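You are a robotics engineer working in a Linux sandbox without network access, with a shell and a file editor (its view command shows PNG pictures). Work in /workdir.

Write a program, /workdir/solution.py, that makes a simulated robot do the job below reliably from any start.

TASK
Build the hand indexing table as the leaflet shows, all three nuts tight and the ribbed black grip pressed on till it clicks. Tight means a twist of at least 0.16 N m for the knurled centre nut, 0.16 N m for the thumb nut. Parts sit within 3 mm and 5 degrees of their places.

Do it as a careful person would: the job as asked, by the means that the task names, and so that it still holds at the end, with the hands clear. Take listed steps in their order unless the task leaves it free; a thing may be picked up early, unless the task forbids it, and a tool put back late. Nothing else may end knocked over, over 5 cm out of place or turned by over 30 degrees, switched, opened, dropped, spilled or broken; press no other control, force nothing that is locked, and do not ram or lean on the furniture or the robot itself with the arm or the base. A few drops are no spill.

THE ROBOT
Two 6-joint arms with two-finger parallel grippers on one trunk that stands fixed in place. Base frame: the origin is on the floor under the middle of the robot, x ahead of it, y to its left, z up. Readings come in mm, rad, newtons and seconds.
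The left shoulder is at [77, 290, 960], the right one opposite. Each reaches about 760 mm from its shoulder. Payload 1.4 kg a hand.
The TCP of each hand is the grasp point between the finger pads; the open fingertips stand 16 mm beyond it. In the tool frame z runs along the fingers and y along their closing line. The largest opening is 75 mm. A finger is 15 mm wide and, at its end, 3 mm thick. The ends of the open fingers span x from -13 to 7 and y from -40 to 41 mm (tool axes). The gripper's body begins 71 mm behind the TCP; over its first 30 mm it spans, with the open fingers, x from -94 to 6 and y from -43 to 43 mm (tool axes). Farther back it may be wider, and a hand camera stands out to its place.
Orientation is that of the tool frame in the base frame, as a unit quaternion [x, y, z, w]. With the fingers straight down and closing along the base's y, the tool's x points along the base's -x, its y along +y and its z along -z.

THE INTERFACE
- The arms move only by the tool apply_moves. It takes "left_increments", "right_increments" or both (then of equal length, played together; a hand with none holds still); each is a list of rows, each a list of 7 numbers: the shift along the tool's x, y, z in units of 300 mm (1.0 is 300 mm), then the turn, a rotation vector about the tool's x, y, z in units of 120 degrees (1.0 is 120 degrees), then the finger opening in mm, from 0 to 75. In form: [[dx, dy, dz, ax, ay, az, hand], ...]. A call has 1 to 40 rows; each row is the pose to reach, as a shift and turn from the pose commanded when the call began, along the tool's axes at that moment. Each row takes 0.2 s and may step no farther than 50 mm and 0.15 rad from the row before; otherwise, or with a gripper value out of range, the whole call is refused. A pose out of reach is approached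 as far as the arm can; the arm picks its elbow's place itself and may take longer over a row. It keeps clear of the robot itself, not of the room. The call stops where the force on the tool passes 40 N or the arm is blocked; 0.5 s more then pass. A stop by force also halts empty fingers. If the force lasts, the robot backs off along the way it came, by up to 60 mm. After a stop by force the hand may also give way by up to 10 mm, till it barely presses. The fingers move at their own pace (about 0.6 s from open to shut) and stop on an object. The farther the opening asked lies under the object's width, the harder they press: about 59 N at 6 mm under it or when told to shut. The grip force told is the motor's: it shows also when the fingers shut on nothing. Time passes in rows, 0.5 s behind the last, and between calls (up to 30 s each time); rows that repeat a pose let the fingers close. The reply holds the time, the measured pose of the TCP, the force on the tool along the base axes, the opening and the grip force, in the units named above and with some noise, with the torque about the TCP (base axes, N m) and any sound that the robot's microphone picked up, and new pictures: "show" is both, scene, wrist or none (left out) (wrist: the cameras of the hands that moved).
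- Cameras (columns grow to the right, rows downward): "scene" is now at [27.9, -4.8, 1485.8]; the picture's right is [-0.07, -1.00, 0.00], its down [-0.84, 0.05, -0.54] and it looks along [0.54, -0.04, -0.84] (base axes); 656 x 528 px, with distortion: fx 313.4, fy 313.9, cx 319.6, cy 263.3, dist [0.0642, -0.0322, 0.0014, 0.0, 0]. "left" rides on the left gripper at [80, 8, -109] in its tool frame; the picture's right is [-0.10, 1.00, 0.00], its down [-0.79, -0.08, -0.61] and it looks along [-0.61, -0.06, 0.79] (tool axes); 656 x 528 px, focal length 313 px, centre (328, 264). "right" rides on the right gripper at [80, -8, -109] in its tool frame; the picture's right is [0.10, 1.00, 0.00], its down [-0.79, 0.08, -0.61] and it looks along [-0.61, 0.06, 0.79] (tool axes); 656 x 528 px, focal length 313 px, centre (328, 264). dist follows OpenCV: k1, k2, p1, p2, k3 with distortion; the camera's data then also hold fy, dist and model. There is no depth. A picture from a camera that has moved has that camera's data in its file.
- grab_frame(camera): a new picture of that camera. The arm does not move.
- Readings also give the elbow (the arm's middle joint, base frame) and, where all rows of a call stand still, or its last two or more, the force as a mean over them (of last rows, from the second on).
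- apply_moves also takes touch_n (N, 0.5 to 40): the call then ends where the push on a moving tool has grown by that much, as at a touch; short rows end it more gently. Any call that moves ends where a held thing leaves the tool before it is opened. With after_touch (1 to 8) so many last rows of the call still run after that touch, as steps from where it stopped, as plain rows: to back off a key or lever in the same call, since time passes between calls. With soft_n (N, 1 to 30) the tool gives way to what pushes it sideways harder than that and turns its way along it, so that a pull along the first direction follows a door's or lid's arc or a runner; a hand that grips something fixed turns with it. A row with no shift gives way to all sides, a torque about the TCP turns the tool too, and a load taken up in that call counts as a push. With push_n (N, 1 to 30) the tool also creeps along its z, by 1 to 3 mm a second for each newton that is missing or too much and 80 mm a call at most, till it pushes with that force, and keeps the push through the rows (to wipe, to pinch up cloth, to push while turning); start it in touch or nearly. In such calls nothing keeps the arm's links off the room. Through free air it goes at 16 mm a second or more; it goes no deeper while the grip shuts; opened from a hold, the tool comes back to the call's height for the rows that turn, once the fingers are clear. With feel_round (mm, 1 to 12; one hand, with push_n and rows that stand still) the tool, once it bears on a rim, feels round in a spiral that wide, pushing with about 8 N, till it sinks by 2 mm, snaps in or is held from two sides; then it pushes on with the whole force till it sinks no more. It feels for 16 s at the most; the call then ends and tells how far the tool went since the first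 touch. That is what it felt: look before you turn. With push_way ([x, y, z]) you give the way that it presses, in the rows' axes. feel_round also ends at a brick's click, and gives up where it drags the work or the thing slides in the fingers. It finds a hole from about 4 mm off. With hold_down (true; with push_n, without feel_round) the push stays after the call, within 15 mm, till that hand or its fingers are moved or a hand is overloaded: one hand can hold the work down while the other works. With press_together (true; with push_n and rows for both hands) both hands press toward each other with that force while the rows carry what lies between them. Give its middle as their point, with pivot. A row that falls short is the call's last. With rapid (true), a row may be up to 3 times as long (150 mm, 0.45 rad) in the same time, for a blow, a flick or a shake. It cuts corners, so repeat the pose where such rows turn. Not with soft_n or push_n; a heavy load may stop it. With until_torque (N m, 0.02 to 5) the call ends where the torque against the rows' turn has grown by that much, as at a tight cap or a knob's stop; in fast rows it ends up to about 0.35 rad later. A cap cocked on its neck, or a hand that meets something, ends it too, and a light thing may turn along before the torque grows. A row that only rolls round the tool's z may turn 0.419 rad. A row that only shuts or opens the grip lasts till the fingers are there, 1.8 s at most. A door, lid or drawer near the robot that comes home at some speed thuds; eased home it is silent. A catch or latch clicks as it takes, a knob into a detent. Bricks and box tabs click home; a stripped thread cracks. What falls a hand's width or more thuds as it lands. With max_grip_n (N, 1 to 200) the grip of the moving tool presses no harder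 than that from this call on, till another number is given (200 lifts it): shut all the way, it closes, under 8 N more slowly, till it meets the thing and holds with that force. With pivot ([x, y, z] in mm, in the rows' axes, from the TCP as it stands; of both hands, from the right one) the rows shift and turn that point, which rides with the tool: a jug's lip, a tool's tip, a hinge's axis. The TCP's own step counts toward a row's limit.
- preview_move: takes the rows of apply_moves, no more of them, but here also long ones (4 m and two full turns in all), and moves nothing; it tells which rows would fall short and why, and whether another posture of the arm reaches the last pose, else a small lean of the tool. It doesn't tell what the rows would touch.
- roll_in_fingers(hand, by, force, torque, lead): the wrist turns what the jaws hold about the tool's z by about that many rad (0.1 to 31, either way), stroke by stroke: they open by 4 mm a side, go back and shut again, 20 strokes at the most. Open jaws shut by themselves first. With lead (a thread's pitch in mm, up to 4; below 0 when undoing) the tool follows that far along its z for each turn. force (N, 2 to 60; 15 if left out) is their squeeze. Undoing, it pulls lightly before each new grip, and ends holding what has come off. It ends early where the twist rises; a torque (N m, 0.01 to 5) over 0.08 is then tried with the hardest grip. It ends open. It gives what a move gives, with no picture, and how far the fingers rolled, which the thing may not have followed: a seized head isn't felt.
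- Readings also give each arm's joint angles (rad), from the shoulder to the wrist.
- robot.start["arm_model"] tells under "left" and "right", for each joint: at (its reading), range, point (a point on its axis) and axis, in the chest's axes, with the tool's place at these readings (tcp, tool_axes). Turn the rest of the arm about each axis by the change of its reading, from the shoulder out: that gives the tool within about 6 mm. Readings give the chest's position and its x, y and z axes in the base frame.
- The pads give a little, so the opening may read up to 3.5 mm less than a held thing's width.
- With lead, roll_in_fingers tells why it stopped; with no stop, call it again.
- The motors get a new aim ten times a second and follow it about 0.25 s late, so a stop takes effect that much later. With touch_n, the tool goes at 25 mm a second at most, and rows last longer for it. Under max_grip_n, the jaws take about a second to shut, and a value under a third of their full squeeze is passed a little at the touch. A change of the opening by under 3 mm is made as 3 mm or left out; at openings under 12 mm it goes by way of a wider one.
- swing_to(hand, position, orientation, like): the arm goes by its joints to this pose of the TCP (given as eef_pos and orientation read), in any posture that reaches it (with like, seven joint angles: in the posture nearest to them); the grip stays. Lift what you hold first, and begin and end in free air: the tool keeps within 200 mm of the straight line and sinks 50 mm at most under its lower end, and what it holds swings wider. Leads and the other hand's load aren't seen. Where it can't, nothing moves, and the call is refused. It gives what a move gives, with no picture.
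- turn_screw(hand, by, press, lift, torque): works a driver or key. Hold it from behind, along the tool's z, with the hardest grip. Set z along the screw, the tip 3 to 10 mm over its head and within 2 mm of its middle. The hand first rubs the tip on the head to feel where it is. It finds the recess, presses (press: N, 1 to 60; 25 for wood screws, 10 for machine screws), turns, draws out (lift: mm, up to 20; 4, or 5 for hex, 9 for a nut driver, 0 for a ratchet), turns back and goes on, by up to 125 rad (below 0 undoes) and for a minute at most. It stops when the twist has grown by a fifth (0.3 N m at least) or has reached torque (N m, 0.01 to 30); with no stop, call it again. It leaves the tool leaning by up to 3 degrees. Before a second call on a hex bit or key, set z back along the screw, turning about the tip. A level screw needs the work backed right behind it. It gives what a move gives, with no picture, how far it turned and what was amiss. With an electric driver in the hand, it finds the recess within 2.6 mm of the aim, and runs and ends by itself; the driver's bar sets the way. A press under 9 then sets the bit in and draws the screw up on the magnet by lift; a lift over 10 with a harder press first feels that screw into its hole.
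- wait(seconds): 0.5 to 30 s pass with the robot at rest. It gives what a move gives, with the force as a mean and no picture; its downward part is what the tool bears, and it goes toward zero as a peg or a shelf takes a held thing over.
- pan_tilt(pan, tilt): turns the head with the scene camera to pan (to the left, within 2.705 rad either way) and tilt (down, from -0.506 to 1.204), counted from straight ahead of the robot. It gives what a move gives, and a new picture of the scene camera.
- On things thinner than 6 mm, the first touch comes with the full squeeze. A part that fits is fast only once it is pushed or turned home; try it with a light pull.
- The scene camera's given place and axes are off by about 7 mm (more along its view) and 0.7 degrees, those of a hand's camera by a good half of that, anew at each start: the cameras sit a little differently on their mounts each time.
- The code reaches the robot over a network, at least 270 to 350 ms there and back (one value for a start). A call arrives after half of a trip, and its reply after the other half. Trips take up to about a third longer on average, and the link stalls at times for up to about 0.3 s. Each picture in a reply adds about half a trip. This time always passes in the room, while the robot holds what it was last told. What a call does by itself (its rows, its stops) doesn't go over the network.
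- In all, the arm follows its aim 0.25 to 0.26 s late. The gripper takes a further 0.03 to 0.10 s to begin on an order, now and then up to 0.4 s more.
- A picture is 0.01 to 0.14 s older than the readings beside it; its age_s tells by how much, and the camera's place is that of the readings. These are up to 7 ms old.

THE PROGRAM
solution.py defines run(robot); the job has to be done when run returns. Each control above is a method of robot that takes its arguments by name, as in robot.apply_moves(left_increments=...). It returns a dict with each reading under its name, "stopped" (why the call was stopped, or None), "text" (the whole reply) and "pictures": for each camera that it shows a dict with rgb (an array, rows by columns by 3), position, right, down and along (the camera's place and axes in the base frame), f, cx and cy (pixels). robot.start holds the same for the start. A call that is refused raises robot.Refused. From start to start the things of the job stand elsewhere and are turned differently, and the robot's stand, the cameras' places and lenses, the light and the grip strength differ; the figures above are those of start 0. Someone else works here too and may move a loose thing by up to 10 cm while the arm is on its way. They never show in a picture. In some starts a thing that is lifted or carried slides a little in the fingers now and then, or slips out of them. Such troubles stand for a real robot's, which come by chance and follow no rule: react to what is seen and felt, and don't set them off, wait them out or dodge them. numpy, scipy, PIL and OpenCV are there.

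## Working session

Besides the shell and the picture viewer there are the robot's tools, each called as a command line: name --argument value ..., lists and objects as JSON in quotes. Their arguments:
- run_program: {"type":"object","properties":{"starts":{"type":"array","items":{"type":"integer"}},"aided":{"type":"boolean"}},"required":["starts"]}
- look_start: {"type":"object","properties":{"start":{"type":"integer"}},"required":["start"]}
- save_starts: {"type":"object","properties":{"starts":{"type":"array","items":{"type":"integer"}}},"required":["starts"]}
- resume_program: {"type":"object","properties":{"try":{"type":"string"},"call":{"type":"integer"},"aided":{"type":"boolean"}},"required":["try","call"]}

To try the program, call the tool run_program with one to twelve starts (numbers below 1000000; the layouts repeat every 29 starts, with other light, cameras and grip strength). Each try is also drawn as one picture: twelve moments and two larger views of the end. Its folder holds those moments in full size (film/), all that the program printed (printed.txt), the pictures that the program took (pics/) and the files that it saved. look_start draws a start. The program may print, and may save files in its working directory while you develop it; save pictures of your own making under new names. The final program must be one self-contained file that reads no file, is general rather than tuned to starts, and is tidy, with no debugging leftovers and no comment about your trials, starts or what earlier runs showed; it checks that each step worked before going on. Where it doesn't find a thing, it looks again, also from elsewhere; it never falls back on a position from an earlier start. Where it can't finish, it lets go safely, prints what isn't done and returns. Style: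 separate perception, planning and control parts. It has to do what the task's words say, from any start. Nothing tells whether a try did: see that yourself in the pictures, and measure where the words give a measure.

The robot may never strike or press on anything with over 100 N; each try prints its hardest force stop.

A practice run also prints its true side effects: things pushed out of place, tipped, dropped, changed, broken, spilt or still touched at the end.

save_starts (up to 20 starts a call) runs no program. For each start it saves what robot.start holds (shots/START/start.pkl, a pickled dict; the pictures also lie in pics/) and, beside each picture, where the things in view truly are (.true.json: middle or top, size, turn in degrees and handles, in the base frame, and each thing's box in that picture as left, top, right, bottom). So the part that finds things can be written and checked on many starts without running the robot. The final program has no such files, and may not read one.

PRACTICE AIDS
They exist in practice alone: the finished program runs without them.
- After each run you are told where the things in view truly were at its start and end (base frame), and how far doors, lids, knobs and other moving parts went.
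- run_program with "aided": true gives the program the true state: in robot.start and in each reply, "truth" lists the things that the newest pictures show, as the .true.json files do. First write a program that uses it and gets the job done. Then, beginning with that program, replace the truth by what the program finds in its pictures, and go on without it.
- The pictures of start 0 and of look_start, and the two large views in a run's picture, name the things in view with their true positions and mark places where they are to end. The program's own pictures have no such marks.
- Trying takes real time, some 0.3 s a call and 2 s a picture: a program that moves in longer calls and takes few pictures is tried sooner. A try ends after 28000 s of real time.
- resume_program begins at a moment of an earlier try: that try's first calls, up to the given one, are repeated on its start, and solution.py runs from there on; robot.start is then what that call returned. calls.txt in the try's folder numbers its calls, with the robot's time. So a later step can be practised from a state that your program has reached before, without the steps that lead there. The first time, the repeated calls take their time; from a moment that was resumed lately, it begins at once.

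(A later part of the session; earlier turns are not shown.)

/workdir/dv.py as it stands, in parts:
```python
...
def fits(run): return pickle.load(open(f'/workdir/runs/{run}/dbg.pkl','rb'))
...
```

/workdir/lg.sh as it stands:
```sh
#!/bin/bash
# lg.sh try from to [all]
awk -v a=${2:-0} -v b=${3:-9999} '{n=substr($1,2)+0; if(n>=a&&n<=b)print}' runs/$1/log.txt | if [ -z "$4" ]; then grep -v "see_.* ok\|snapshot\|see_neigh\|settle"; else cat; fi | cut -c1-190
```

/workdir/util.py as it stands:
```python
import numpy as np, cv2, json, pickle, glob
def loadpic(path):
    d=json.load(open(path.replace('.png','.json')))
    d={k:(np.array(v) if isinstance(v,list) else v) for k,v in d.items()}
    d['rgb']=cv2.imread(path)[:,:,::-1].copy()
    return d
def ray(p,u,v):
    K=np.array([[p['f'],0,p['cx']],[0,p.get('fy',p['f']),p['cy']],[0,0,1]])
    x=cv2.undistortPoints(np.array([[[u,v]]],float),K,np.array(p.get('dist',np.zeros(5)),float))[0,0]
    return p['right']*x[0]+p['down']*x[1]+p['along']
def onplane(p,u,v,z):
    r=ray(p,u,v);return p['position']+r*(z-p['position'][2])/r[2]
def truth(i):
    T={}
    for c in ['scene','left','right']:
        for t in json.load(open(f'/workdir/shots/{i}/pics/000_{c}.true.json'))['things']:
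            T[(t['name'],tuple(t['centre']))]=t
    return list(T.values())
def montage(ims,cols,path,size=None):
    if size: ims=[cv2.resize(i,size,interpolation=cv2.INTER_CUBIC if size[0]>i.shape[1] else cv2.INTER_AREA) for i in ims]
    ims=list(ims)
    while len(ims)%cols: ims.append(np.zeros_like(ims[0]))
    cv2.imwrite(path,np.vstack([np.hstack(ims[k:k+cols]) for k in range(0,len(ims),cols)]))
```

```bash
cd /workdir; export OMP_NUM_THREADS=1 OPENBLAS_NUM_THREADS=1; cat > t30.py <<'E'
from dv import *
np.set_printoptions(suppress=True,precision=2,linewidth=200)
for run,lo,hi in (('036_start121',585,636),('036_start120',575,640),('036_start113',360,400)):
    F,R=fits(run);calls=[(n,k,r) for n,k,r in R if n!='preview_move']
    print(run)
    for i,(n,k,r) in enumerate(calls):
        if lo<=i+1<=hi and n=='apply_moves':
            rows=k.get('left_increments') or k.get('right_increments');s='left' if 'left_increments' in k else 'right'
            Rm=Rotation.from_quat(r[s+'_orientation']).as_matrix()
            print(i+1,len(rows),'open',rows[-1][-1],k.get('max_grip_n'),np.array(r[s+'_eef_pos']),'z',Rm[:,2],'yaw %.0f'%np.degrees(np.arctan2(Rm[1,0],Rm[0,0])),'w',r[s+'_gripper_width'],'F',r[s+'_wrist_force'],'T',r[s+'_wrist_torque'],'STOP' if r['stopped'] else '')
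E
python3 t30.py
```

```text
036_start121
585 29 open 0.0 31 [455.1 168.5 848.6] z [ 0.01 -0.03 -1.  ] yaw 64 w 30.8 F [1.7, -0.3, 0.9] T [0.05, 0.17, 0.05] 
586 2 open 41.0 None [454.7 168.9 848.2] z [ 0.01 -0.03 -1.  ] yaw 64 w 40.7 F [-0.8, 1.0, -0.2] T [0.03, 0.02, -0.03] 
587 27 open 41.0 None [453.9 172.9 850.6] z [ 0.02 -0.01 -1.  ] yaw -101 w 40.7 F [1.7, -0.2, 0.0] T [0.0, -0.02, -0.02] 
588 29 open 0.0 31 [454.6 167.8 849.2] z [ 0.01 -0.03 -1.  ] yaw 65 w 30.4 F [0.4, -0.5, 0.7] T [0.0, 0.02, 0.05] 
589 2 open 41.0 None [453.8 168.3 848.5] z [ 0.01 -0.03 -1.  ] yaw 64 w 41.4 F [-0.5, 0.9, -0.3] T [0.02, -0.02, -0.02] 
590 27 open 41.0 None [453.5 172.8 848.9] z [ 0.01 -0.01 -1.  ] yaw -101 w 41.4 F [1.6, -0.9, 0.7] T [0.02, 0.03, 0.0] 
591 29 open 0.0 31 [455.4 169.1 848.1] z [ 0.01 -0.03 -1.  ] yaw 64 w 30.8 F [2.1, 0.6, 1.0] T [-0.01, 0.11, 0.04] 
592 2 open 41.0 None [455.  169.  847.3] z [ 0.01 -0.03 -1.  ] yaw 64 w 40.7 F [-0.5, 1.1, 0.2] T [0.01, 0.02, 0.02] 
593 27 open 41.0 None [454.  172.9 850.8] z [ 0.02 -0.01 -1.  ] yaw -101 w 40.7 F [2.3, -1.1, -0.3] T [0.0, 0.02, 0.02] 
594 29 open 0.0 31 [471.6 156.1 849.7] z [ 0.08 -0.07 -0.99] yaw 139 w 0.0 F [-2.2, 0.1, 0.1] T [0.01, 0.03, -0.03] STOP
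595 4 open 41.0 None [471.9 158.1 850.5] z [ 0.08 -0.07 -0.99] yaw 139 w 40.7 F [1.0, -0.9, 0.1] T [-0.03, -0.02, 0.0] 
596 7 open 41.0 None [469.5 158.6 886. ] z [ 0.07 -0.06 -1.  ] yaw 139 w 40.7 F [-0.8, 0.2, -0.2] T [0.0, -0.01, 0.01] 
597 7 open 41.0 None [457.7 170.5 891.4] z [ 0.02 -0.01 -1.  ] yaw 162 w 40.7 F [0.4, -0.1, 0.0] T [-0.01, 0.03, -0.04] 
599 15 open 41.0 None [456.6 172.2 873.7] z [ 0.02 -0.02 -1.  ] yaw 162 w 40.7 F [-0.5, -0.4, 1.6] T [-0.04, -0.03, -0.03] 
601 6 open 41.0 None [454.8 171.3 848.8] z [ 0.02 -0.02 -1.  ] yaw 162 w 40.7 F [0.3, 0.4, -0.1] T [0.02, -0.04, -0.04] 
602 14 open 41.0 None [454.1 171.4 848.8] z [ 0.02 -0.01 -1.  ] yaw -101 w 40.7 F [-1.5, -0.5, 0.0] T [0.01, -0.01, 0.02] 
603 29 open 0.0 31 [473.9 165.3 850.2] z [ 0.09 -0.04 -1.  ] yaw 169 w 0.0 F [2.5, -0.5, -0.1] T [-0.04, -0.01, 0.02] STOP
604 4 open 41.0 None [474.5 165.4 850.7] z [ 0.09 -0.04 -0.99] yaw 169 w 41.4 F [-0.4, 0.1, 0.2] T [-0.02, 0.01, -0.01] 
605 7 open 41.0 None [474.2 165.6 884.9] z [ 0.09 -0.04 -0.99] yaw 169 w 41.4 F [0.1, 0.2, 0.1] T [-0.04, 0.01, 0.04] 
606 4 open 41.0 None [457.6 170.8 892.7] z [ 0.02 -0.03 -1.  ] yaw 162 w 41.4 F [0.9, -0.4, 0.8] T [-0.03, -0.02, 0.0] 
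608 15 open 41.0 None [454.4 169.1 874.4] z [ 0.02 -0.02 -1.  ] yaw 162 w 41.4 F [-2.4, 1.4, -0.7] T [0.02, -0.01, -0.03] 
610 6 open 41.0 None [455.2 171.2 849.2] z [ 0.01 -0.02 -1.  ] yaw 162 w 41.4 F [-0.6, 0.2, 0.1] T [-0.04, 0.03, 0.05] 
611 14 open 41.0 None [454.8 171.6 850.2] z [ 0.02 -0.01 -1.  ] yaw -101 w 41.4 F [2.2, -0.8, 0.3] T [0.01, 0.03, -0.02] 
612 29 open 0.0 31 [478.1 171.5 850.9] z [ 0.1  -0.02 -0.99] yaw 177 w 0.0 F [-0.7, 0.3, 0.6] T [0.01, -0.02, -0.07] STOP
613 4 open 41.0 None [474.5 172.3 851.1] z [ 0.09 -0.02 -1.  ] yaw 177 w 41.4 F [-0.9, 0.1, 0.1] T [0.01, -0.02, 0.02] 
614 7 open 41.0 None [475.8 173.  886.8] z [ 0.08 -0.02 -1.  ] yaw 177 w 41.4 F [1.1, -0.5, -1.2] T [0.02, 0.02, -0.01] 
615 5 open 41.0 None [454.5 171.  891.2] z [ 0.01 -0.02 -1.  ] yaw 162 w 41.4 F [1.7, -0.6, 0.8] T [-0.02, 0.03, 0.03] 
617 15 open 41.0 None [454.3 169.1 873.5] z [ 0.01 -0.03 -1.  ] yaw 161 w 41.4 F [-0.1, 0.8, -0.8] T [0.04, -0.01, 0.0] 
619 6 open 41.0 None [454.  171.3 847.9] z [ 0.01 -0.02 -1.  ] yaw 162 w 41.4 F [1.3, -0.2, 1.1] T [0.01, 0.05, -0.02] 
620 14 open 41.0 None [454.  172.  849.5] z [ 0.02 -0.01 -1.  ] yaw -101 w 41.4 F [2.9, -1.3, -0.9] T [-0.03, 0.03, -0.02] 
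621 29 open 0.0 31 [477.2 163.  851.1] z [ 0.1  -0.05 -0.99] yaw 169 w 0.0 F [0.0, 0.2, -0.5] T [-0.02, -0.01, 0.03] STOP
622 4 open 41.0 None [472.9 164.5 849.8] z [ 0.09 -0.04 -1.  ] yaw 169 w 41.4 F [-2.0, 1.3, -0.3] T [-0.01, -0.03, 0.01] 
623 7 open 41.0 None [473.3 164.1 885.5] z [ 0.07 -0.04 -1.  ] yaw 169 w 41.4 F [-3.2, 1.3, -0.5] T [-0.05, -0.02, -0.05] 
624 4 open 41.0 None [455.4 170.6 889.9] z [ 0.02 -0.02 -1.  ] yaw 162 w 41.4 F [1.4, 0.1, 0.7] T [-0.01, -0.04, -0.05] 
626 15 open 41.0 None [455.4 170.  873.5] z [ 0.02 -0.02 -1.  ] yaw 162 w 41.4 F [-1.1, 1.2, 0.0] T [0.03, 0.0, -0.01] 
628 6 open 41.0 None [454.3 171.5 848.2] z [ 0.01 -0.02 -1.  ] yaw 161 w 41.4 F [-0.4, -0.5, 0.4] T [0.01, 0.01, 0.01] 
629 14 open 41.0 None [453.6 170.9 848.6] z [ 0.02 -0.01 -1.  ] yaw -101 w 41.4 F [-1.6, 0.3, -0.1] T [-0.03, -0.04, -0.02] 
630 29 open 0.0 31 [454.8 168.5 848.6] z [ 0.01 -0.03 -1.  ] yaw 66 w 31.2 F [-1.1, 0.4, -0.2] T [-0.05, 0.03, 0.28] 
631 2 open 41.0 None [454.7 168.9 848.7] z [ 0.01 -0.03 -1.  ] yaw 66 w 41.0 F [-0.2, 0.0, -0.6] T [0.02, -0.03, -0.02] 
632 17 open 41.0 None [454.3 170.  847.3] z [ 0.01 -0.01 -1.  ] yaw -176 w 41.0 F [1.4, -0.2, -0.5] T [0.0, 0.03, -0.01] 
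633 4 open 0.0 31 [453.1 170.9 847.2] z [ 0.01 -0.01 -1.  ] yaw -176 w 30.8 F [-1.7, 0.1, 0.8] T [0.04, -0.08, 0.03] 
634 2 open 0.0 None [454.2 170.2 846.9] z [ 0.   -0.02 -1.  ] yaw 177 w 30.8 F [-0.9, 0.5, -0.1] T [-0.08, 0.0, 0.06] 
635 2 open 0.0 None [455.4 170.4 847.1] z [ 0.01 -0.02 -1.  ] yaw 171 w 30.0 F [-0.6, -1.0, -1.6] T [0.14, 0.0, 0.31] 
636 2 open 41.0 None [456.1 170.5 847.5] z [ 0.01 -0.02 -1.  ] yaw 171 w 41.0 F [0.3, 0.7, 1.0] T [0.02, -0.01, 0.0] 
036_start120
575 29 open 0.0 38 [499.7 159.8 815.6] z [ 0.01  0.02 -1.  ] yaw 66 w 23.3 F [0.6, -0.1, 1.5] T [-0.07, -0.14, 0.04] 
576 2 open 34.0 None [499.7 159.6 815.2] z [ 0.01  0.01 -1.  ] yaw 66 w 34.3 F [1.1, 0.4, 0.2] T [-0.03, 0.01, -0.01] 
577 27 open 34.0 None [490.4 163.7 814.4] z [ 0.01  0.03 -1.  ] yaw -99 w 34.3 F [1.4, 0.0, 0.1] T [-0.01, -0.02, -0.01] 
578 29 open 0.0 38 [499.9 160.  816.3] z [ 0.01  0.02 -1.  ] yaw 66 w 24.0 F [1.0, -1.0, 2.2] T [0.03, 0.07, 0.02] 
579 2 open 34.0 None [499.8 160.5 816. ] z [ 0.01  0.02 -1.  ] yaw 66 w 33.8 F [0.9, 0.1, 0.7] T [0.0, -0.02, -0.02] 
580 27 open 34.0 None [490.6 163.4 814.3] z [ 0.01  0.03 -1.  ] yaw -99 w 33.8 F [1.6, -0.4, -0.7] T [-0.06, 0.03, 0.01] 
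581 29 open 0.0 38 [499.5 159.5 816.2] z [ 0.02  0.01 -1.  ] yaw 68 w 23.8 F [0.5, -1.5, 0.7] T [-0.03, 0.13, 0.24] 
582 2 open 34.0 None [499.7 161.2 816.6] z [ 0.01  0.01 -1.  ] yaw 68 w 33.6 F [-0.8, -1.2, 0.0] T [-0.02, -0.01, -0.01] 
583 17 open 34.0 None [495.4 168.5 815.5] z [ 0.01  0.03 -1.  ] yaw -174 w 33.6 F [3.8, -1.1, 0.0] T [-0.02, 0.03, -0.03] 
584 4 open 0.0 38 [495.1 168.4 814.7] z [ 0.01  0.03 -1.  ] yaw -174 w 23.8 F [0.2, -1.0, -0.9] T [0.03, -0.04, 0.04] 
585 2 open 0.0 None [495.5 166.2 815. ] z [ 0.01  0.03 -1.  ] yaw -180 w 24.0 F [-0.2, -0.5, 0.6] T [0.08, 0.04, 0.22] 
586 2 open 0.0 None [497.  166.6 814.8] z [ 0.01  0.03 -1.  ] yaw 172 w 23.8 F [-1.0, -1.5, 0.8] T [0.14, 0.04, 0.1] 
587 2 open 0.0 None [498.2 165.4 815.7] z [ 0.01  0.02 -1.  ] yaw 165 w 23.3 F [-0.2, -0.8, 0.5] T [0.03, 0.0, 0.14] 
588 2 open 0.0 None [499.6 165.  815.5] z [ 0.02  0.03 -1.  ] yaw 158 w 23.5 F [-1.5, -0.8, 0.3] T [0.12, 0.01, 0.24] 
589 2 open 0.0 None [501.2 164.3 815.8] z [ 0.03  0.02 -1.  ] yaw 150 w 23.8 F [-2.4, -0.7, -1.1] T [0.13, -0.04, 0.24] 
590 2 open 0.0 None [503.2 162.5 816.3] z [ 0.03  0.02 -1.  ] yaw 142 w 23.0 F [-0.4, -0.8, -1.2] T [0.02, -0.06, 0.15] 
591 2 open 0.0 None [504.8 160.6 816.6] z [ 0.04  0.01 -1.  ] yaw 135 w 23.0 F [1.3, -1.3, -0.3] T [0.09, -0.07, 0.15] 
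592 2 open 0.0 None [509.5 153.9 816.8] z [ 0.06 -0.01 -1.  ] yaw 125 w 5.5 F [1.7, -1.9, 1.6] T [-0.02, -0.01, 0.04] STOP
593 2 open 34.0 None [508.5 152.1 816.3] z [ 0.06 -0.01 -1.  ] yaw 125 w 34.1 F [-1.2, -0.2, 0.2] T [-0.02, 0.01, 0.03] 
594 19 open 34.0 None [489.  161.8 811.4] z [ 0.    0.04 -1.  ] yaw -99 w 34.1 F [-0.5, 0.3, 0.0] T [-0.03, 0.02, 0.0] 
595 29 open 0.0 44 [514.3 166.2 815.3] z [ 0.08  0.02 -1.  ] yaw 174 w 0.2 F [0.1, -0.6, -0.5] T [-0.03, -0.04, -0.05] STOP
596 4 open 34.0 None [512.5 166.8 815.3] z [ 0.08  0.03 -1.  ] yaw 174 w 34.3 F [0.0, -0.1, 0.1] T [-0.02, 0.0, -0.04] 
597 7 open 34.0 None [511.3 169.4 849.5] z [ 0.06  0.03 -1.  ] yaw 174 w 34.3 F [-4.1, 0.9, -0.3] T [0.02, -0.05, 0.01] 
598 4 open 34.0 None [495.7 163.9 858.3] z [ 0.01  0.03 -1.  ] yaw 163 w 34.3 F [-0.1, 0.2, -0.6] T [0.0, 0.03, 0.0] 
600 15 open 34.0 None [494.6 162.3 838. ] z [ 0.01  0.03 -1.  ] yaw 163 w 34.3 F [-3.2, 2.2, -0.6] T [-0.04, -0.02, -0.03] 
602 5 open 34.0 None [495.1 165.9 814.2] z [ 0.01  0.04 -1.  ] yaw 163 w 34.3 F [-2.9, 1.3, 0.8] T [-0.03, -0.01, -0.01] 
603 14 open 34.0 None [489.7 161.2 814.4] z [ 0.01  0.03 -1.  ] yaw -99 w 34.3 F [1.6, -1.5, 0.1] T [0.01, -0.01, -0.06] 
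604 29 open 0.0 38 [515.2 155.7 816.3] z [ 0.08 -0.   -1.  ] yaw 142 w 0.0 F [-1.0, 0.1, -0.4] T [0.0, 0.02, 0.02] STOP
605 4 open 34.0 None [512.4 156.8 816.7] z [ 0.07  0.   -1.  ] yaw 142 w 34.1 F [-0.5, 1.0, -1.0] T [0.02, 0.02, 0.03] 
606 7 open 34.0 None [511.9 156.9 851.1] z [ 0.06  0.   -1.  ] yaw 142 w 34.1 F [-1.4, -0.2, -0.5] T [0.01, 0.0, -0.04] 
607 6 open 34.0 None [492.9 167.5 853.3] z [-0.    0.04 -1.  ] yaw 163 w 34.1 F [-3.3, 1.6, -1.0] T [0.02, -0.03, -0.02] 
609 15 open 34.0 None [495.7 166.9 837.5] z [ 0.01  0.04 -1.  ] yaw 163 w 34.1 F [1.1, 0.5, 0.4] T [-0.03, 0.0, 0.02] 
611 5 open 34.0 None [494.7 167.9 813.2] z [ 0.    0.04 -1.  ] yaw 164 w 34.1 F [1.9, -1.8, 0.3] T [-0.03, 0.02, 0.0] 
612 14 open 34.0 None [488.2 162.6 811. ] z [-0.    0.03 -1.  ] yaw -99 w 34.1 F [2.8, -0.5, -0.6] T [0.0, -0.03, 0.01] 
613 29 open 0.0 38 [514.4 166.4 814. ] z [ 0.08  0.02 -1.  ] yaw 177 w 0.0 F [0.1, 1.2, -0.3] T [0.01, -0.01, 0.0] STOP
614 4 open 34.0 None [512.  167.1 813.4] z [ 0.07  0.02 -1.  ] yaw 177 w 34.1 F [-0.5, 0.1, 0.0] T [-0.03, -0.03, 0.03] 
615 7 open 34.0 None [513.7 167.7 852.7] z [ 0.06  0.03 -1.  ] yaw 177 w 34.1 F [0.1, -0.1, 0.2] T [0.0, -0.02, 0.01] 
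616 5 open 34.0 None [492.1 167.2 851.4] z [-0.01  0.03 -1.  ] yaw 163 w 34.1 F [1.9, -1.1, 0.1] T [-0.01, 0.01, 0.02] 
618 15 open 34.0 None [492.5 163.8 833.5] z [-0.    0.03 -1.  ] yaw 163 w 34.1 F [1.3, -0.6, 0.3] T [0.01, -0.01, 0.0] 
620 4 open 34.0 None [494.3 168.6 811.6] z [-0.    0.04 -1.  ] yaw 163 w 34.1 F [1.7, -1.0, -0.5] T [0.01, 0.02, 0.03] 
621 14 open 34.0 None [489.1 162.5 812.8] z [ 0.    0.03 -1.  ] yaw -99 w 34.1 F [2.3, -1.4, 0.2] T [-0.01, -0.01, -0.02] 
622 29 open 0.0 38 [510.7 166.2 816.2] z [ 0.07  0.03 -1.  ] yaw 178 w 0.0 F [2.1, 0.3, -0.9] T [-0.04, -0.05, -0.01] STOP
623 4 open 34.0 None [513.4 166.6 815.9] z [ 0.08  0.02 -1.  ] yaw 178 w 34.1 F [-0.7, -0.1, -0.2] T [-0.01, -0.1, -0.01] 
624 7 open 34.0 None [510.9 166.5 850.8] z [ 0.08  0.02 -1.  ] yaw 178 w 34.1 F [1.3, -0.2, -0.1] T [0.01, -0.02, -0.01] 
625 5 open 34.0 None [496.3 165.7 859.9] z [ 0.02  0.03 -1.  ] yaw 163 w 34.1 F [-4.1, 1.0, -0.6] T [0.0, 0.0, -0.03] 
627 15 open 34.0 None [495.6 164.2 841.7] z [ 0.02  0.03 -1.  ] yaw 163 w 34.1 F [-1.7, 0.5, -0.5] T [0.01, 0.0, 0.0] 
629 6 open 34.0 None [495.6 165.7 815.2] z [ 0.01  0.03 -1.  ] yaw 163 w 34.1 F [-0.1, -0.9, 0.2] T [0.02, 0.01, -0.03] 
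630 14 open 34.0 None [489.5 160.7 812.6] z [ 0.01  0.03 -1.  ] yaw -100 w 34.1 F [2.9, -0.5, -1.0] T [-0.01, 0.06, -0.01] 
631 29 open 0.0 38 [499.4 158.5 815.7] z [ 0.01  0.02 -1.  ] yaw 67 w 23.5 F [0.7, -2.0, 1.8] T [-0.01, -0.07, 0.27] 
632 2 open 34.0 None [499.  159.5 815.6] z [ 0.01  0.02 -1.  ] yaw 67 w 34.6 F [-0.1, 0.5, 0.3] T [0.01, 0.02, 0.01] 
633 17 open 34.0 None [492.8 165.3 814.5] z [ 0.01  0.03 -1.  ] yaw -175 w 34.6 F [-2.5, 0.3, 0.5] T [-0.02, -0.03, 0.01] 
634 4 open 0.0 38 [493.  166.3 814.6] z [ 0.01  0.04 -1.  ] yaw -175 w 23.5 F [-1.6, 0.2, -0.6] T [-0.02, -0.04, 0.07] 
635 2 open 0.0 None [493.9 165.5 814.3] z [ 0.    0.03 -1.  ] yaw 180 w 23.8 F [-4.8, 0.3, 0.7] T [-0.02, -0.04, 0.27] 
636 2 open 34.0 None [494.2 165.9 814.7] z [ 0.    0.03 -1.  ] yaw 180 w 33.8 F [-0.4, -0.1, -0.8] T [0.01, -0.01, 0.0] 
637 4 open 34.0 None [494.  166.4 814.9] z [ 0.    0.03 -1.  ] yaw 180 w 33.8 F [-0.5, -0.5, -0.1] T [0.03, -0.01, 0.0] 
638 7 open 34.0 None [494.1 165.7 850.6] z [ 0.    0.03 -1.  ] yaw 180 w 33.8 F [-0.9, 0.1, -0.3] T [-0.02, 0.0, 0.01] 
640 15 open 34.0 None [264.5 438.9 999.5] z [-0.02  0.03 -1.  ] yaw 173 w 33.8 F [0.5, 1.0, 0.3] T [0.02, 0.02, 0.03] 
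036_start113
360 29 open 0.0 38 [394.5 219.6 810.7] z [-0.07  0.   -1.  ] yaw 68 w 23.7 F [-0.1, -0.1, 1.2] T [-0.04, -0.11, 0.03] 
361 2 open 34.0 None [394.1 219.5 810.6] z [-0.07  0.   -1.  ] yaw 68 w 33.9 F [-0.3, -0.2, 0.5] T [0.0, 0.0, 0.01] 
362 27 open 34.0 None [395.3 219.2 812.2] z [-0.06  0.01 -1.  ] yaw -97 w 33.9 F [-0.2, 0.1, -0.2] T [0.0, 0.03, -0.01] 
363 29 open 0.0 38 [394.6 219.3 810.9] z [-0.06 -0.   -1.  ] yaw 69 w 23.7 F [1.4, -0.1, 0.7] T [0.01, 0.18, 0.27] 
364 2 open 34.0 None [394.4 219.6 810.8] z [-0.07 -0.   -1.  ] yaw 69 w 33.6 F [-0.4, 0.1, 0.2] T [0.01, 0.02, 0.03] 
365 17 open 34.0 None [393.7 220.  814.5] z [-0.06  0.01 -1.  ] yaw -173 w 33.6 F [1.6, 0.8, 0.2] T [-0.03, 0.02, -0.03] 
366 4 open 0.0 38 [393.2 218.9 814.6] z [-0.07  0.01 -1.  ] yaw -173 w 23.7 F [1.0, 0.5, 1.0] T [-0.03, 0.08, 0.07] 
367 2 open 0.0 None [393.6 218.4 814.8] z [-0.07 -0.   -1.  ] yaw -178 w 24.0 F [-1.1, 0.4, -0.2] T [0.1, 0.03, 0.17] 
368 2 open 0.0 None [393.8 218.6 814.9] z [-0.07  0.   -1.  ] yaw 173 w 23.7 F [0.0, -2.2, -1.2] T [0.06, 0.02, 0.08] 
369 2 open 0.0 None [394.9 218.5 814.6] z [-0.06 -0.   -1.  ] yaw 166 w 23.4 F [0.2, -0.3, 0.6] T [0.08, 0.01, 0.14] 
370 2 open 0.0 None [394.8 218.5 814.6] z [-0.06  0.   -1.  ] yaw 160 w 23.7 F [-0.6, 0.0, -0.5] T [0.06, -0.04, 0.25] 
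371 2 open 0.0 None [395.7 218.6 814.3] z [-0.06  0.   -1.  ] yaw 152 w 24.0 F [-0.2, -0.6, 0.7] T [-0.02, -0.01, 0.24] 
372 2 open 0.0 None [395.2 219.  814. ] z [-0.06 -0.   -1.  ] yaw 144 w 23.7 F [-0.1, -0.2, 1.7] T [0.1, -0.02, 0.12] 
373 2 open 0.0 None [395.3 219.  814. ] z [-0.06  0.   -1.  ] yaw 136 w 23.4 F [-0.4, -1.0, 0.6] T [0.09, -0.07, 0.12] 
374 2 open 0.0 None [395.5 218.7 813.9] z [-0.06  0.   -1.  ] yaw 129 w 23.4 F [1.3, -1.5, 1.1] T [-0.01, 0.06, 0.24] 
375 2 open 34.0 None [395.2 218.6 813.8] z [-0.06  0.   -1.  ] yaw 130 w 33.6 F [-0.2, 0.8, -0.4] T [0.01, -0.01, -0.02] 
376 19 open 34.0 None [394.9 219.4 812.2] z [-0.06  0.   -1.  ] yaw -98 w 33.6 F [2.2, -0.7, -0.5] T [-0.01, 0.04, -0.03] 
377 29 open 0.0 44 [411.5 209.9 813.5] z [ 0.   -0.04 -1.  ] yaw 145 w 0.0 F [0.7, -0.5, 0.0] T [-0.01, -0.03, 0.02] STOP
378 4 open 34.0 None [410.6 210.  813.8] z [-0.   -0.03 -1.  ] yaw 145 w 33.9 F [-0.8, 0.4, -0.4] T [0.01, -0.01, -0.01] 
379 7 open 34.0 None [409.9 211.5 850. ] z [-0.01 -0.03 -1.  ] yaw 145 w 33.9 F [-0.8, -0.4, -0.4] T [0.02, -0.01, -0.01] 
380 6 open 34.0 None [397.2 219.7 856.6] z [-0.05  0.   -1.  ] yaw 165 w 33.9 F [1.7, 0.2, -0.2] T [0.01, -0.01, 0.05] 
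382 15 open 34.0 None [396.1 220.5 839.4] z [-0.05  0.   -1.  ] yaw 165 w 33.9 F [-0.9, -0.3, 0.0] T [-0.02, -0.01, 0.0] 
384 6 open 34.0 None [393.2 219.9 813.4] z [-0.06  0.01 -1.  ] yaw 165 w 33.9 F [-0.1, -0.2, 0.8] T [0.02, 0.01, 0.01] 
385 14 open 34.0 None [395.  218.6 811.9] z [-0.06  0.   -1.  ] yaw -97 w 33.9 F [0.4, -1.3, 0.9] T [0.0, -0.02, -0.04] 
386 29 open 0.0 38 [394.5 219.2 810.5] z [-0.06  0.   -1.  ] yaw 69 w 23.4 F [-0.8, -1.2, 0.4] T [-0.03, -0.06, 0.21] 
387 2 open 34.0 None [394.1 219.5 810.4] z [-0.06 -0.   -1.  ] yaw 70 w 34.6 F [-0.5, -0.3, 0.1] T [0.0, 0.0, 0.02] 
388 17 open 34.0 None [392.6 219.9 811.9] z [-0.07  0.01 -1.  ] yaw -172 w 34.6 F [-0.9, 0.1, -0.7] T [-0.01, 0.01, 0.0] 
389 4 open 0.0 38 [393.1 218.5 812.5] z [-0.06  0.   -1.  ] yaw -172 w 23.7 F [-0.3, 0.3, 0.2] T [-0.21, 0.01, 0.11] 
390 2 open 0.0 None [393.6 218.1 812.7] z [-0.07 -0.   -1.  ] yaw -178 w 23.7 F [-1.7, -0.7, -0.9] T [0.22, 0.03, 0.15] 
391 2 open 0.0 None [393.5 218.5 812.8] z [-0.07  0.   -1.  ] yaw 174 w 24.0 F [-0.7, 0.3, -1.8] T [0.12, 0.03, 0.16] 
392 2 open 0.0 None [394.4 218.6 812.6] z [-0.06 -0.   -1.  ] yaw 166 w 23.4 F [0.7, -0.9, -0.9] T [0.02, 0.05, 0.09] 
393 2 open 0.0 None [395.3 218.4 812.5] z [-0.06  0.   -1.  ] yaw 160 w 23.4 F [0.5, -1.4, -1.0] T [0.18, -0.06, 0.24] 
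394 2 open 0.0 None [395.5 218.3 812.3] z [-0.06 -0.   -1.  ] yaw 152 w 23.7 F [-1.0, -0.4, -1.3] T [0.04, -0.08, 0.24] 
395 2 open 0.0 None [395.7 218.3 812.3] z [-0.06 -0.   -1.  ] yaw 144 w 24.0 F [0.3, -0.9, 1.4] T [0.09, -0.11, 0.17] 
396 2 open 0.0 None [394.8 219.2 812.3] z [-0.06  0.   -1.  ] yaw 136 w 23.4 F [0.6, -1.3, 0.2] T [0.13, -0.11, 0.04] 
397 2 open 0.0 None [395.  218.8 812. ] z [-0.06 -0.   -1.  ] yaw 129 w 23.4 F [-0.1, -0.6, -3.1] T [-0.01, -0.06, 0.25] 
398 2 open 34.0 None [395.2 219.  812. ] z [-0.06 -0.   -1.  ] yaw 129 w 34.6 F [0.4, 1.1, 0.2] T [0.01, 0.0, 0.01] 
399 19 open 34.0 None [394.  218.9 812.3] z [-0.06  0.   -1.  ] yaw -97 w 34.6 F [1.6, -0.5, -0.4] T [-0.01, 0.05, -0.04] 
400 29 open 0.0 44 [394.7 219.4 811.3] z [-0.07 -0.   -1.  ] yaw 70 w 23.0 F [0.2, -1.2, 0.2] T [-0.05, -0.05, 0.32] 
```

```bash
cd /workdir; for p in 030 031 032 033 034 035 036; do echo $p $(ls -d runs/${p}_* | wc -l) turns $(cat runs/${p}_*/log.txt | grep -c " turn ") inf $(cat runs/${p}_*/log.txt | grep -c " turn inf") zero $(cat runs/${p}_*/log.txt | grep -c " turn inf.* w 0") twists $(cat runs/${p}_*/log.txt | grep -c "twists"); done; grep -h "twists" runs/036_*/log.txt | cut -c1-100 | head -80
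```

```text
030 5 turns 134 inf 1 zero 1 twists 13
031 2 turns 0 inf 0 zero 0 twists 0
032 2 turns 11 inf 0 zero 0 twists 1
033 6 turns 174 inf 0 zero 0 twists 15
034 1 turns 11 inf 0 zero 0 twists 1
035 12 turns 302 inf 0 zero 0 twists 30
036 12 turns 322 inf 11 zero 11 twists 33
[385]    twists [0.16, 0.19, 0.32]
[452]    twists [0.21, 0.14, 0.25, 0.33]
[672]    twists [0.24, 0.15, 0.32]
[374]    twists [0.17, 0.08, 0.14, 0.25, 0.24, 0.12, 0.12, 0.24]
[397]    twists [0.15, 0.16, 0.09, 0.24, 0.24, 0.17, 0.04, 0.25]
[404]    twists [0.35]
[470]    twists [0.28]
[641]    twists [0.05, 0.39]
[311]    twists [0.31]
[380]    twists [0.37]
[578]    twists [0.43]
[494]    twists [0.23, 0.15, 0.13, 0.37]
[678]    twists [0.23, 0.36]
[368]    twists [0.03, 0.23, 0.3]
[528]    twists [0.14, 0.05, 0.24, 0.25, 0.2, 0.05, 0.21, 0.26]
[312]    twists [0.32]
[379]    twists [0.33]
[572]    twists [0.24, 0.32]
[610]    twists [0.19, 0.26]
[423]    twists [0.06, 0.16, 0.29]
[592]    twists [0.22, 0.1, 0.14, 0.24, 0.24, 0.15, 0.15]
[635]    twists [0.27]
[889]    twists [0.2, 0.14, 0.27]
[926]    twists [0.26]
[410]    twists [0.25, 0.19, 0.11, 0.3]
[478]    twists [0.24, 0.1, 0.26]
[635]    twists [0.06, 0.31]
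[352]    twists [0.23, 0.21, 0.13, 0.39]
[425]    twists [0.1, 0.28]
[298]    twists [0.25, 0.09, 0.12, 0.29]
[370]    twists [0.27]
[573]    twists [0.24, 0.15, 0.18, 0.47]
[613]    twists [0.23, 0.16, 0.18, 0.47]cat: 'runs/031_*/log.txt': No such file or directory
cat: 'runs/031_*/log.txt': No such file or directory
cat: 'runs/031_*/log.txt': No such file or directory
cat: 'runs/031_*/log.txt': No such file or directory
```

```bash
cd /workdir; ./lg.sh 036_start114 212 226 all; echo; ./lg.sh 036_start119 222 250 all; echo; ./lg.sh 036_start121 312 322 all; echo; ./lg.sh 036_start118 206 216 all;./lg.sh 036_start118 246 256 all
```

```text
[214]    gripped 47.3 44.9 room 6.0
[216] see_base left base ok sup [0.58] n 505 d [ 0.12  0.33  0.37 -0.01 -0.06 -0.03] cam moved [-0.07 -0.37 -0.11] 0.3s
[216] see_load left saddle clamp ok sup [0.71 0.72] n 169 d [-0.13 -2.44  0.01 -3.29 -0.31  0.6 ] cam moved [0. 0. 0.] 0.1s
[216] DROP in travel saddle clamp row 9 at [433.  59. 852.]
[217] TROUBLE let go on purpose
[220] snapshot find
[221]   travel left 1 off 2.3
[223] see_base left base ok sup [0.58] n 1421 d [-0.16 -0.68  0.08 -0.07  0.01 -0.07] cam moved [ 0.03  0.35 -0.01] 0.3s
[223] see_seated left saddle clamp ok sup [0.52 0.17 0.13 0.17 0.13 0.35] n 101 d [ -0.32   0.52 -13.94   0.05   0.    -0.49] cam moved [0. 0. 0.] 0.3s
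[223]    seat saddle clamp -14.95173646102145
[223] snapshot saddle clamp
[224]   travel left 1 off 4.2
[225]   travel right 1 off 2.4
[226] see_base right base ok sup [0.58] n 796 d [-0.4   1.66 -0.39  0.04  0.13  0.13] cam moved [-0.39 -1.38  0.44] 0.3s
[226] see_part right saddle clamp ok sup [0.72 0.73] n 211 d [-0.27  1.5  -1.67  0.56  0.04 -0.27] cam moved [-0.06  0.11  0.43] 0.4s
[226] see_part right thumb nut ok sup [0.75 0.76 0.75] n 114 d [ 0.03  3.25 -1.45  0.05  0.03  9.05] cam moved [ 0.05 -0.09  0.11] 0.1s
[226] see_part right centre nut ok sup [0.69 0.7 ] n 168 d [-3.41  2.65 -0.57  0.32  0.29 -0.28] cam moved [-0.06  0.07  0.18] 0.1s
[226] == saddle clamp right final lean 15 t 551.2

[223]    gripped 47.0 49.7 room 6.0
[225] see_base left base ok sup [0.48] n 807 d [ 0.07  0.71 -0.29 -0.05  0.12  0.03] cam moved [-0.26 -0.65 -0.02] 0.3s
[225] see_load left saddle clamp ok sup [0.64 0.64] n 194 d [-0.26 -0.33 -1.21 -2.41  0.41 -0.72] cam moved [0. 0. 0.] 0.1s
[225] DROP in travel saddle clamp row 9 at [410.  73. 857.]
[226] TROUBLE let go on purpose
[229] snapshot find
[230]   travel left 1 off 5.0
[232] see_base left base ok sup [0.46] n 1074 d [ 0.47  0.03  0.38  0.01 -0.07  0.05] cam moved [-0.24  0.09 -0.22] 0.3s
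[232] see_seated left saddle clamp ok sup [0.27 0.14 0.08 0.07 0.07 0.25] n 167 d [-1.01  0.93 -9.52 -0.4  -1.45 -0.79] cam moved [0. 0. 0.] 0.3s
[232]    seat saddle clamp -11.918615800222984
[232] snapshot saddle clamp
[233]   travel left 1 off 3.1
[234] see_base left base ok sup [0.5] n 700 d [-0.07  1.06 -0.04  0.02  0.1   0.16] cam moved [-0.14 -0.71 -0.13] 0.2s
[234] see_part left saddle clamp ok sup [0.67 0.67] n 209 d [-1.27 -0.66 -2.74 -0.85 -0.    2.28] cam moved [0.09 0.23 0.28] 0.3s
[234] == saddle clamp left final lean 0 t 600.8
[235]   settle l err [ 2.1 -1.9  2.5] extra weight -1.13 w 67.5
[236] see_base left base ok sup [0.51] n 629 d [-0.67  0.36  0.01 -0.03  0.13  0.07] cam moved [ 0.39 -0.32 -0.18] 0.2s
[236] see_part left saddle clamp ok sup [0.67 0.67] n 209 d [ 0.87 -1.96 -2.44 -0.9   0.02  2.16] cam moved [0.04 0.13 0.22] 0.3s
[240]    gripped 47.5 49.8 room 6.0
[242] see_base left base ok sup [0.5] n 593 d [-0.64 -0.53  0.39 -0.06  0.09 -0.05] cam moved [ 0.4   0.29 -0.41] 0.1s
[242] see_load left saddle clamp ok sup [0.66 0.67] n 189 d [-0.26 -0.94 -2.11 -2.63  0.14 -0.64] cam moved [0. 0. 0.] 0.1s
[242] DROP in travel saddle clamp row 2 at [399. 180. 809.]
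[243] TROUBLE let go on purpose
[246] snapshot find
[247]   travel left 1 off 5.6
[249] see_base left base ok sup [0.49] n 1315 d [-0.13 -0.09  0.41 -0.03  0.03 -0.07] cam moved [-0.02 -0.1  -0.35] 0.3s
[249] see_seated left saddle clamp ok sup [0.23 0.18 0.16 0.13 0.14 0.3 ] n 172 d [ 3.77 -9.7   1.06  3.4  -1.93  0.13] cam moved [0. 0. 0.] 0.3s
[249]    seat saddle clamp -13.706428531835646
[249] snapshot saddle clamp
[250]   travel left 1 off 2.6

[312]    gripped 47.5 44.5 room 6.0
[314] see_load left saddle clamp ok sup [0.79 0.79] n 192 d [-0.2   1.55 -2.14 -1.63  0.31  0.21] cam moved [0. 0. 0.] 0.1s
[315] apply_moves {'stopped': 'stopped in row 9 (left hand): the held thing left the tool; the commanded pose is now the measured one'}
[315] TROUBLE the left arm stopped: stopped in row 9 (left hand): the held thing left the tool; the commanded pose is now the measured one
[318] snapshot find
[319]   travel left 1 off 4.4
[321] see_base left base ok sup [0.58] n 1219 d [ 0.82  0.18  0.18  0.02 -0.05  0.04] cam moved [-0.63 -0.06 -0.09] 0.3s
[321] see_seated left saddle clamp ok sup [0.24 0.22 0.22 0.22 0.24 0.29] n 153 d [-0.48  0.46 -0.86 -1.92 -5.72 -0.25] cam moved [0. 0. 0.] 0.3s
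[321]    seat saddle clamp 20.498870876247206
[322]   travel left 1 off 2.7

[207]    gripped 9.2 50.7 room 6.0
[209] see_load left worm shaft ok sup [0.47 0.48] n 150 d [-0.34 -0.74 -1.63 -1.2  -1.03  0.46] cam moved [0. 0. 0.] 0.1s
[209] DROP in travel worm shaft row 6 at [391. 125. 875.]
[210] TROUBLE let go on purpose
[213] snapshot find
[214]   travel left 1 off 3.5
[216] see_base left base ok sup [0.52] n 1522 d [-0.09 -0.82  0.22 -0.01  0.02 -0.06] cam moved [-0.02  0.65 -0.21] 0.3s
[216] see_seated left worm shaft ok sup [0.27 0.25 0.22] n 305 d [-0.03  1.08  0.09 -0.56  0.16 -0.1 ] cam moved [0. 0. 0.] 0.2s
[216]    seat worm shaft -1.0228578209983383
[216] snapshot worm shaft
[246]    gripped 47.2 44.9 room 6.0
[248] DROP at lift saddle clamp tilt 23
[249] TROUBLE let go on purpose
[252] snapshot find
[253]   travel left 1 off 1.7
[254]   travel right 1 off 2.4
[256] see_base right base ok sup [0.62] n 379 d [ 0.06  0.91  0.36  0.14 -0.    0.03] cam moved [-0.14 -0.5   0.13] 0.1s
```

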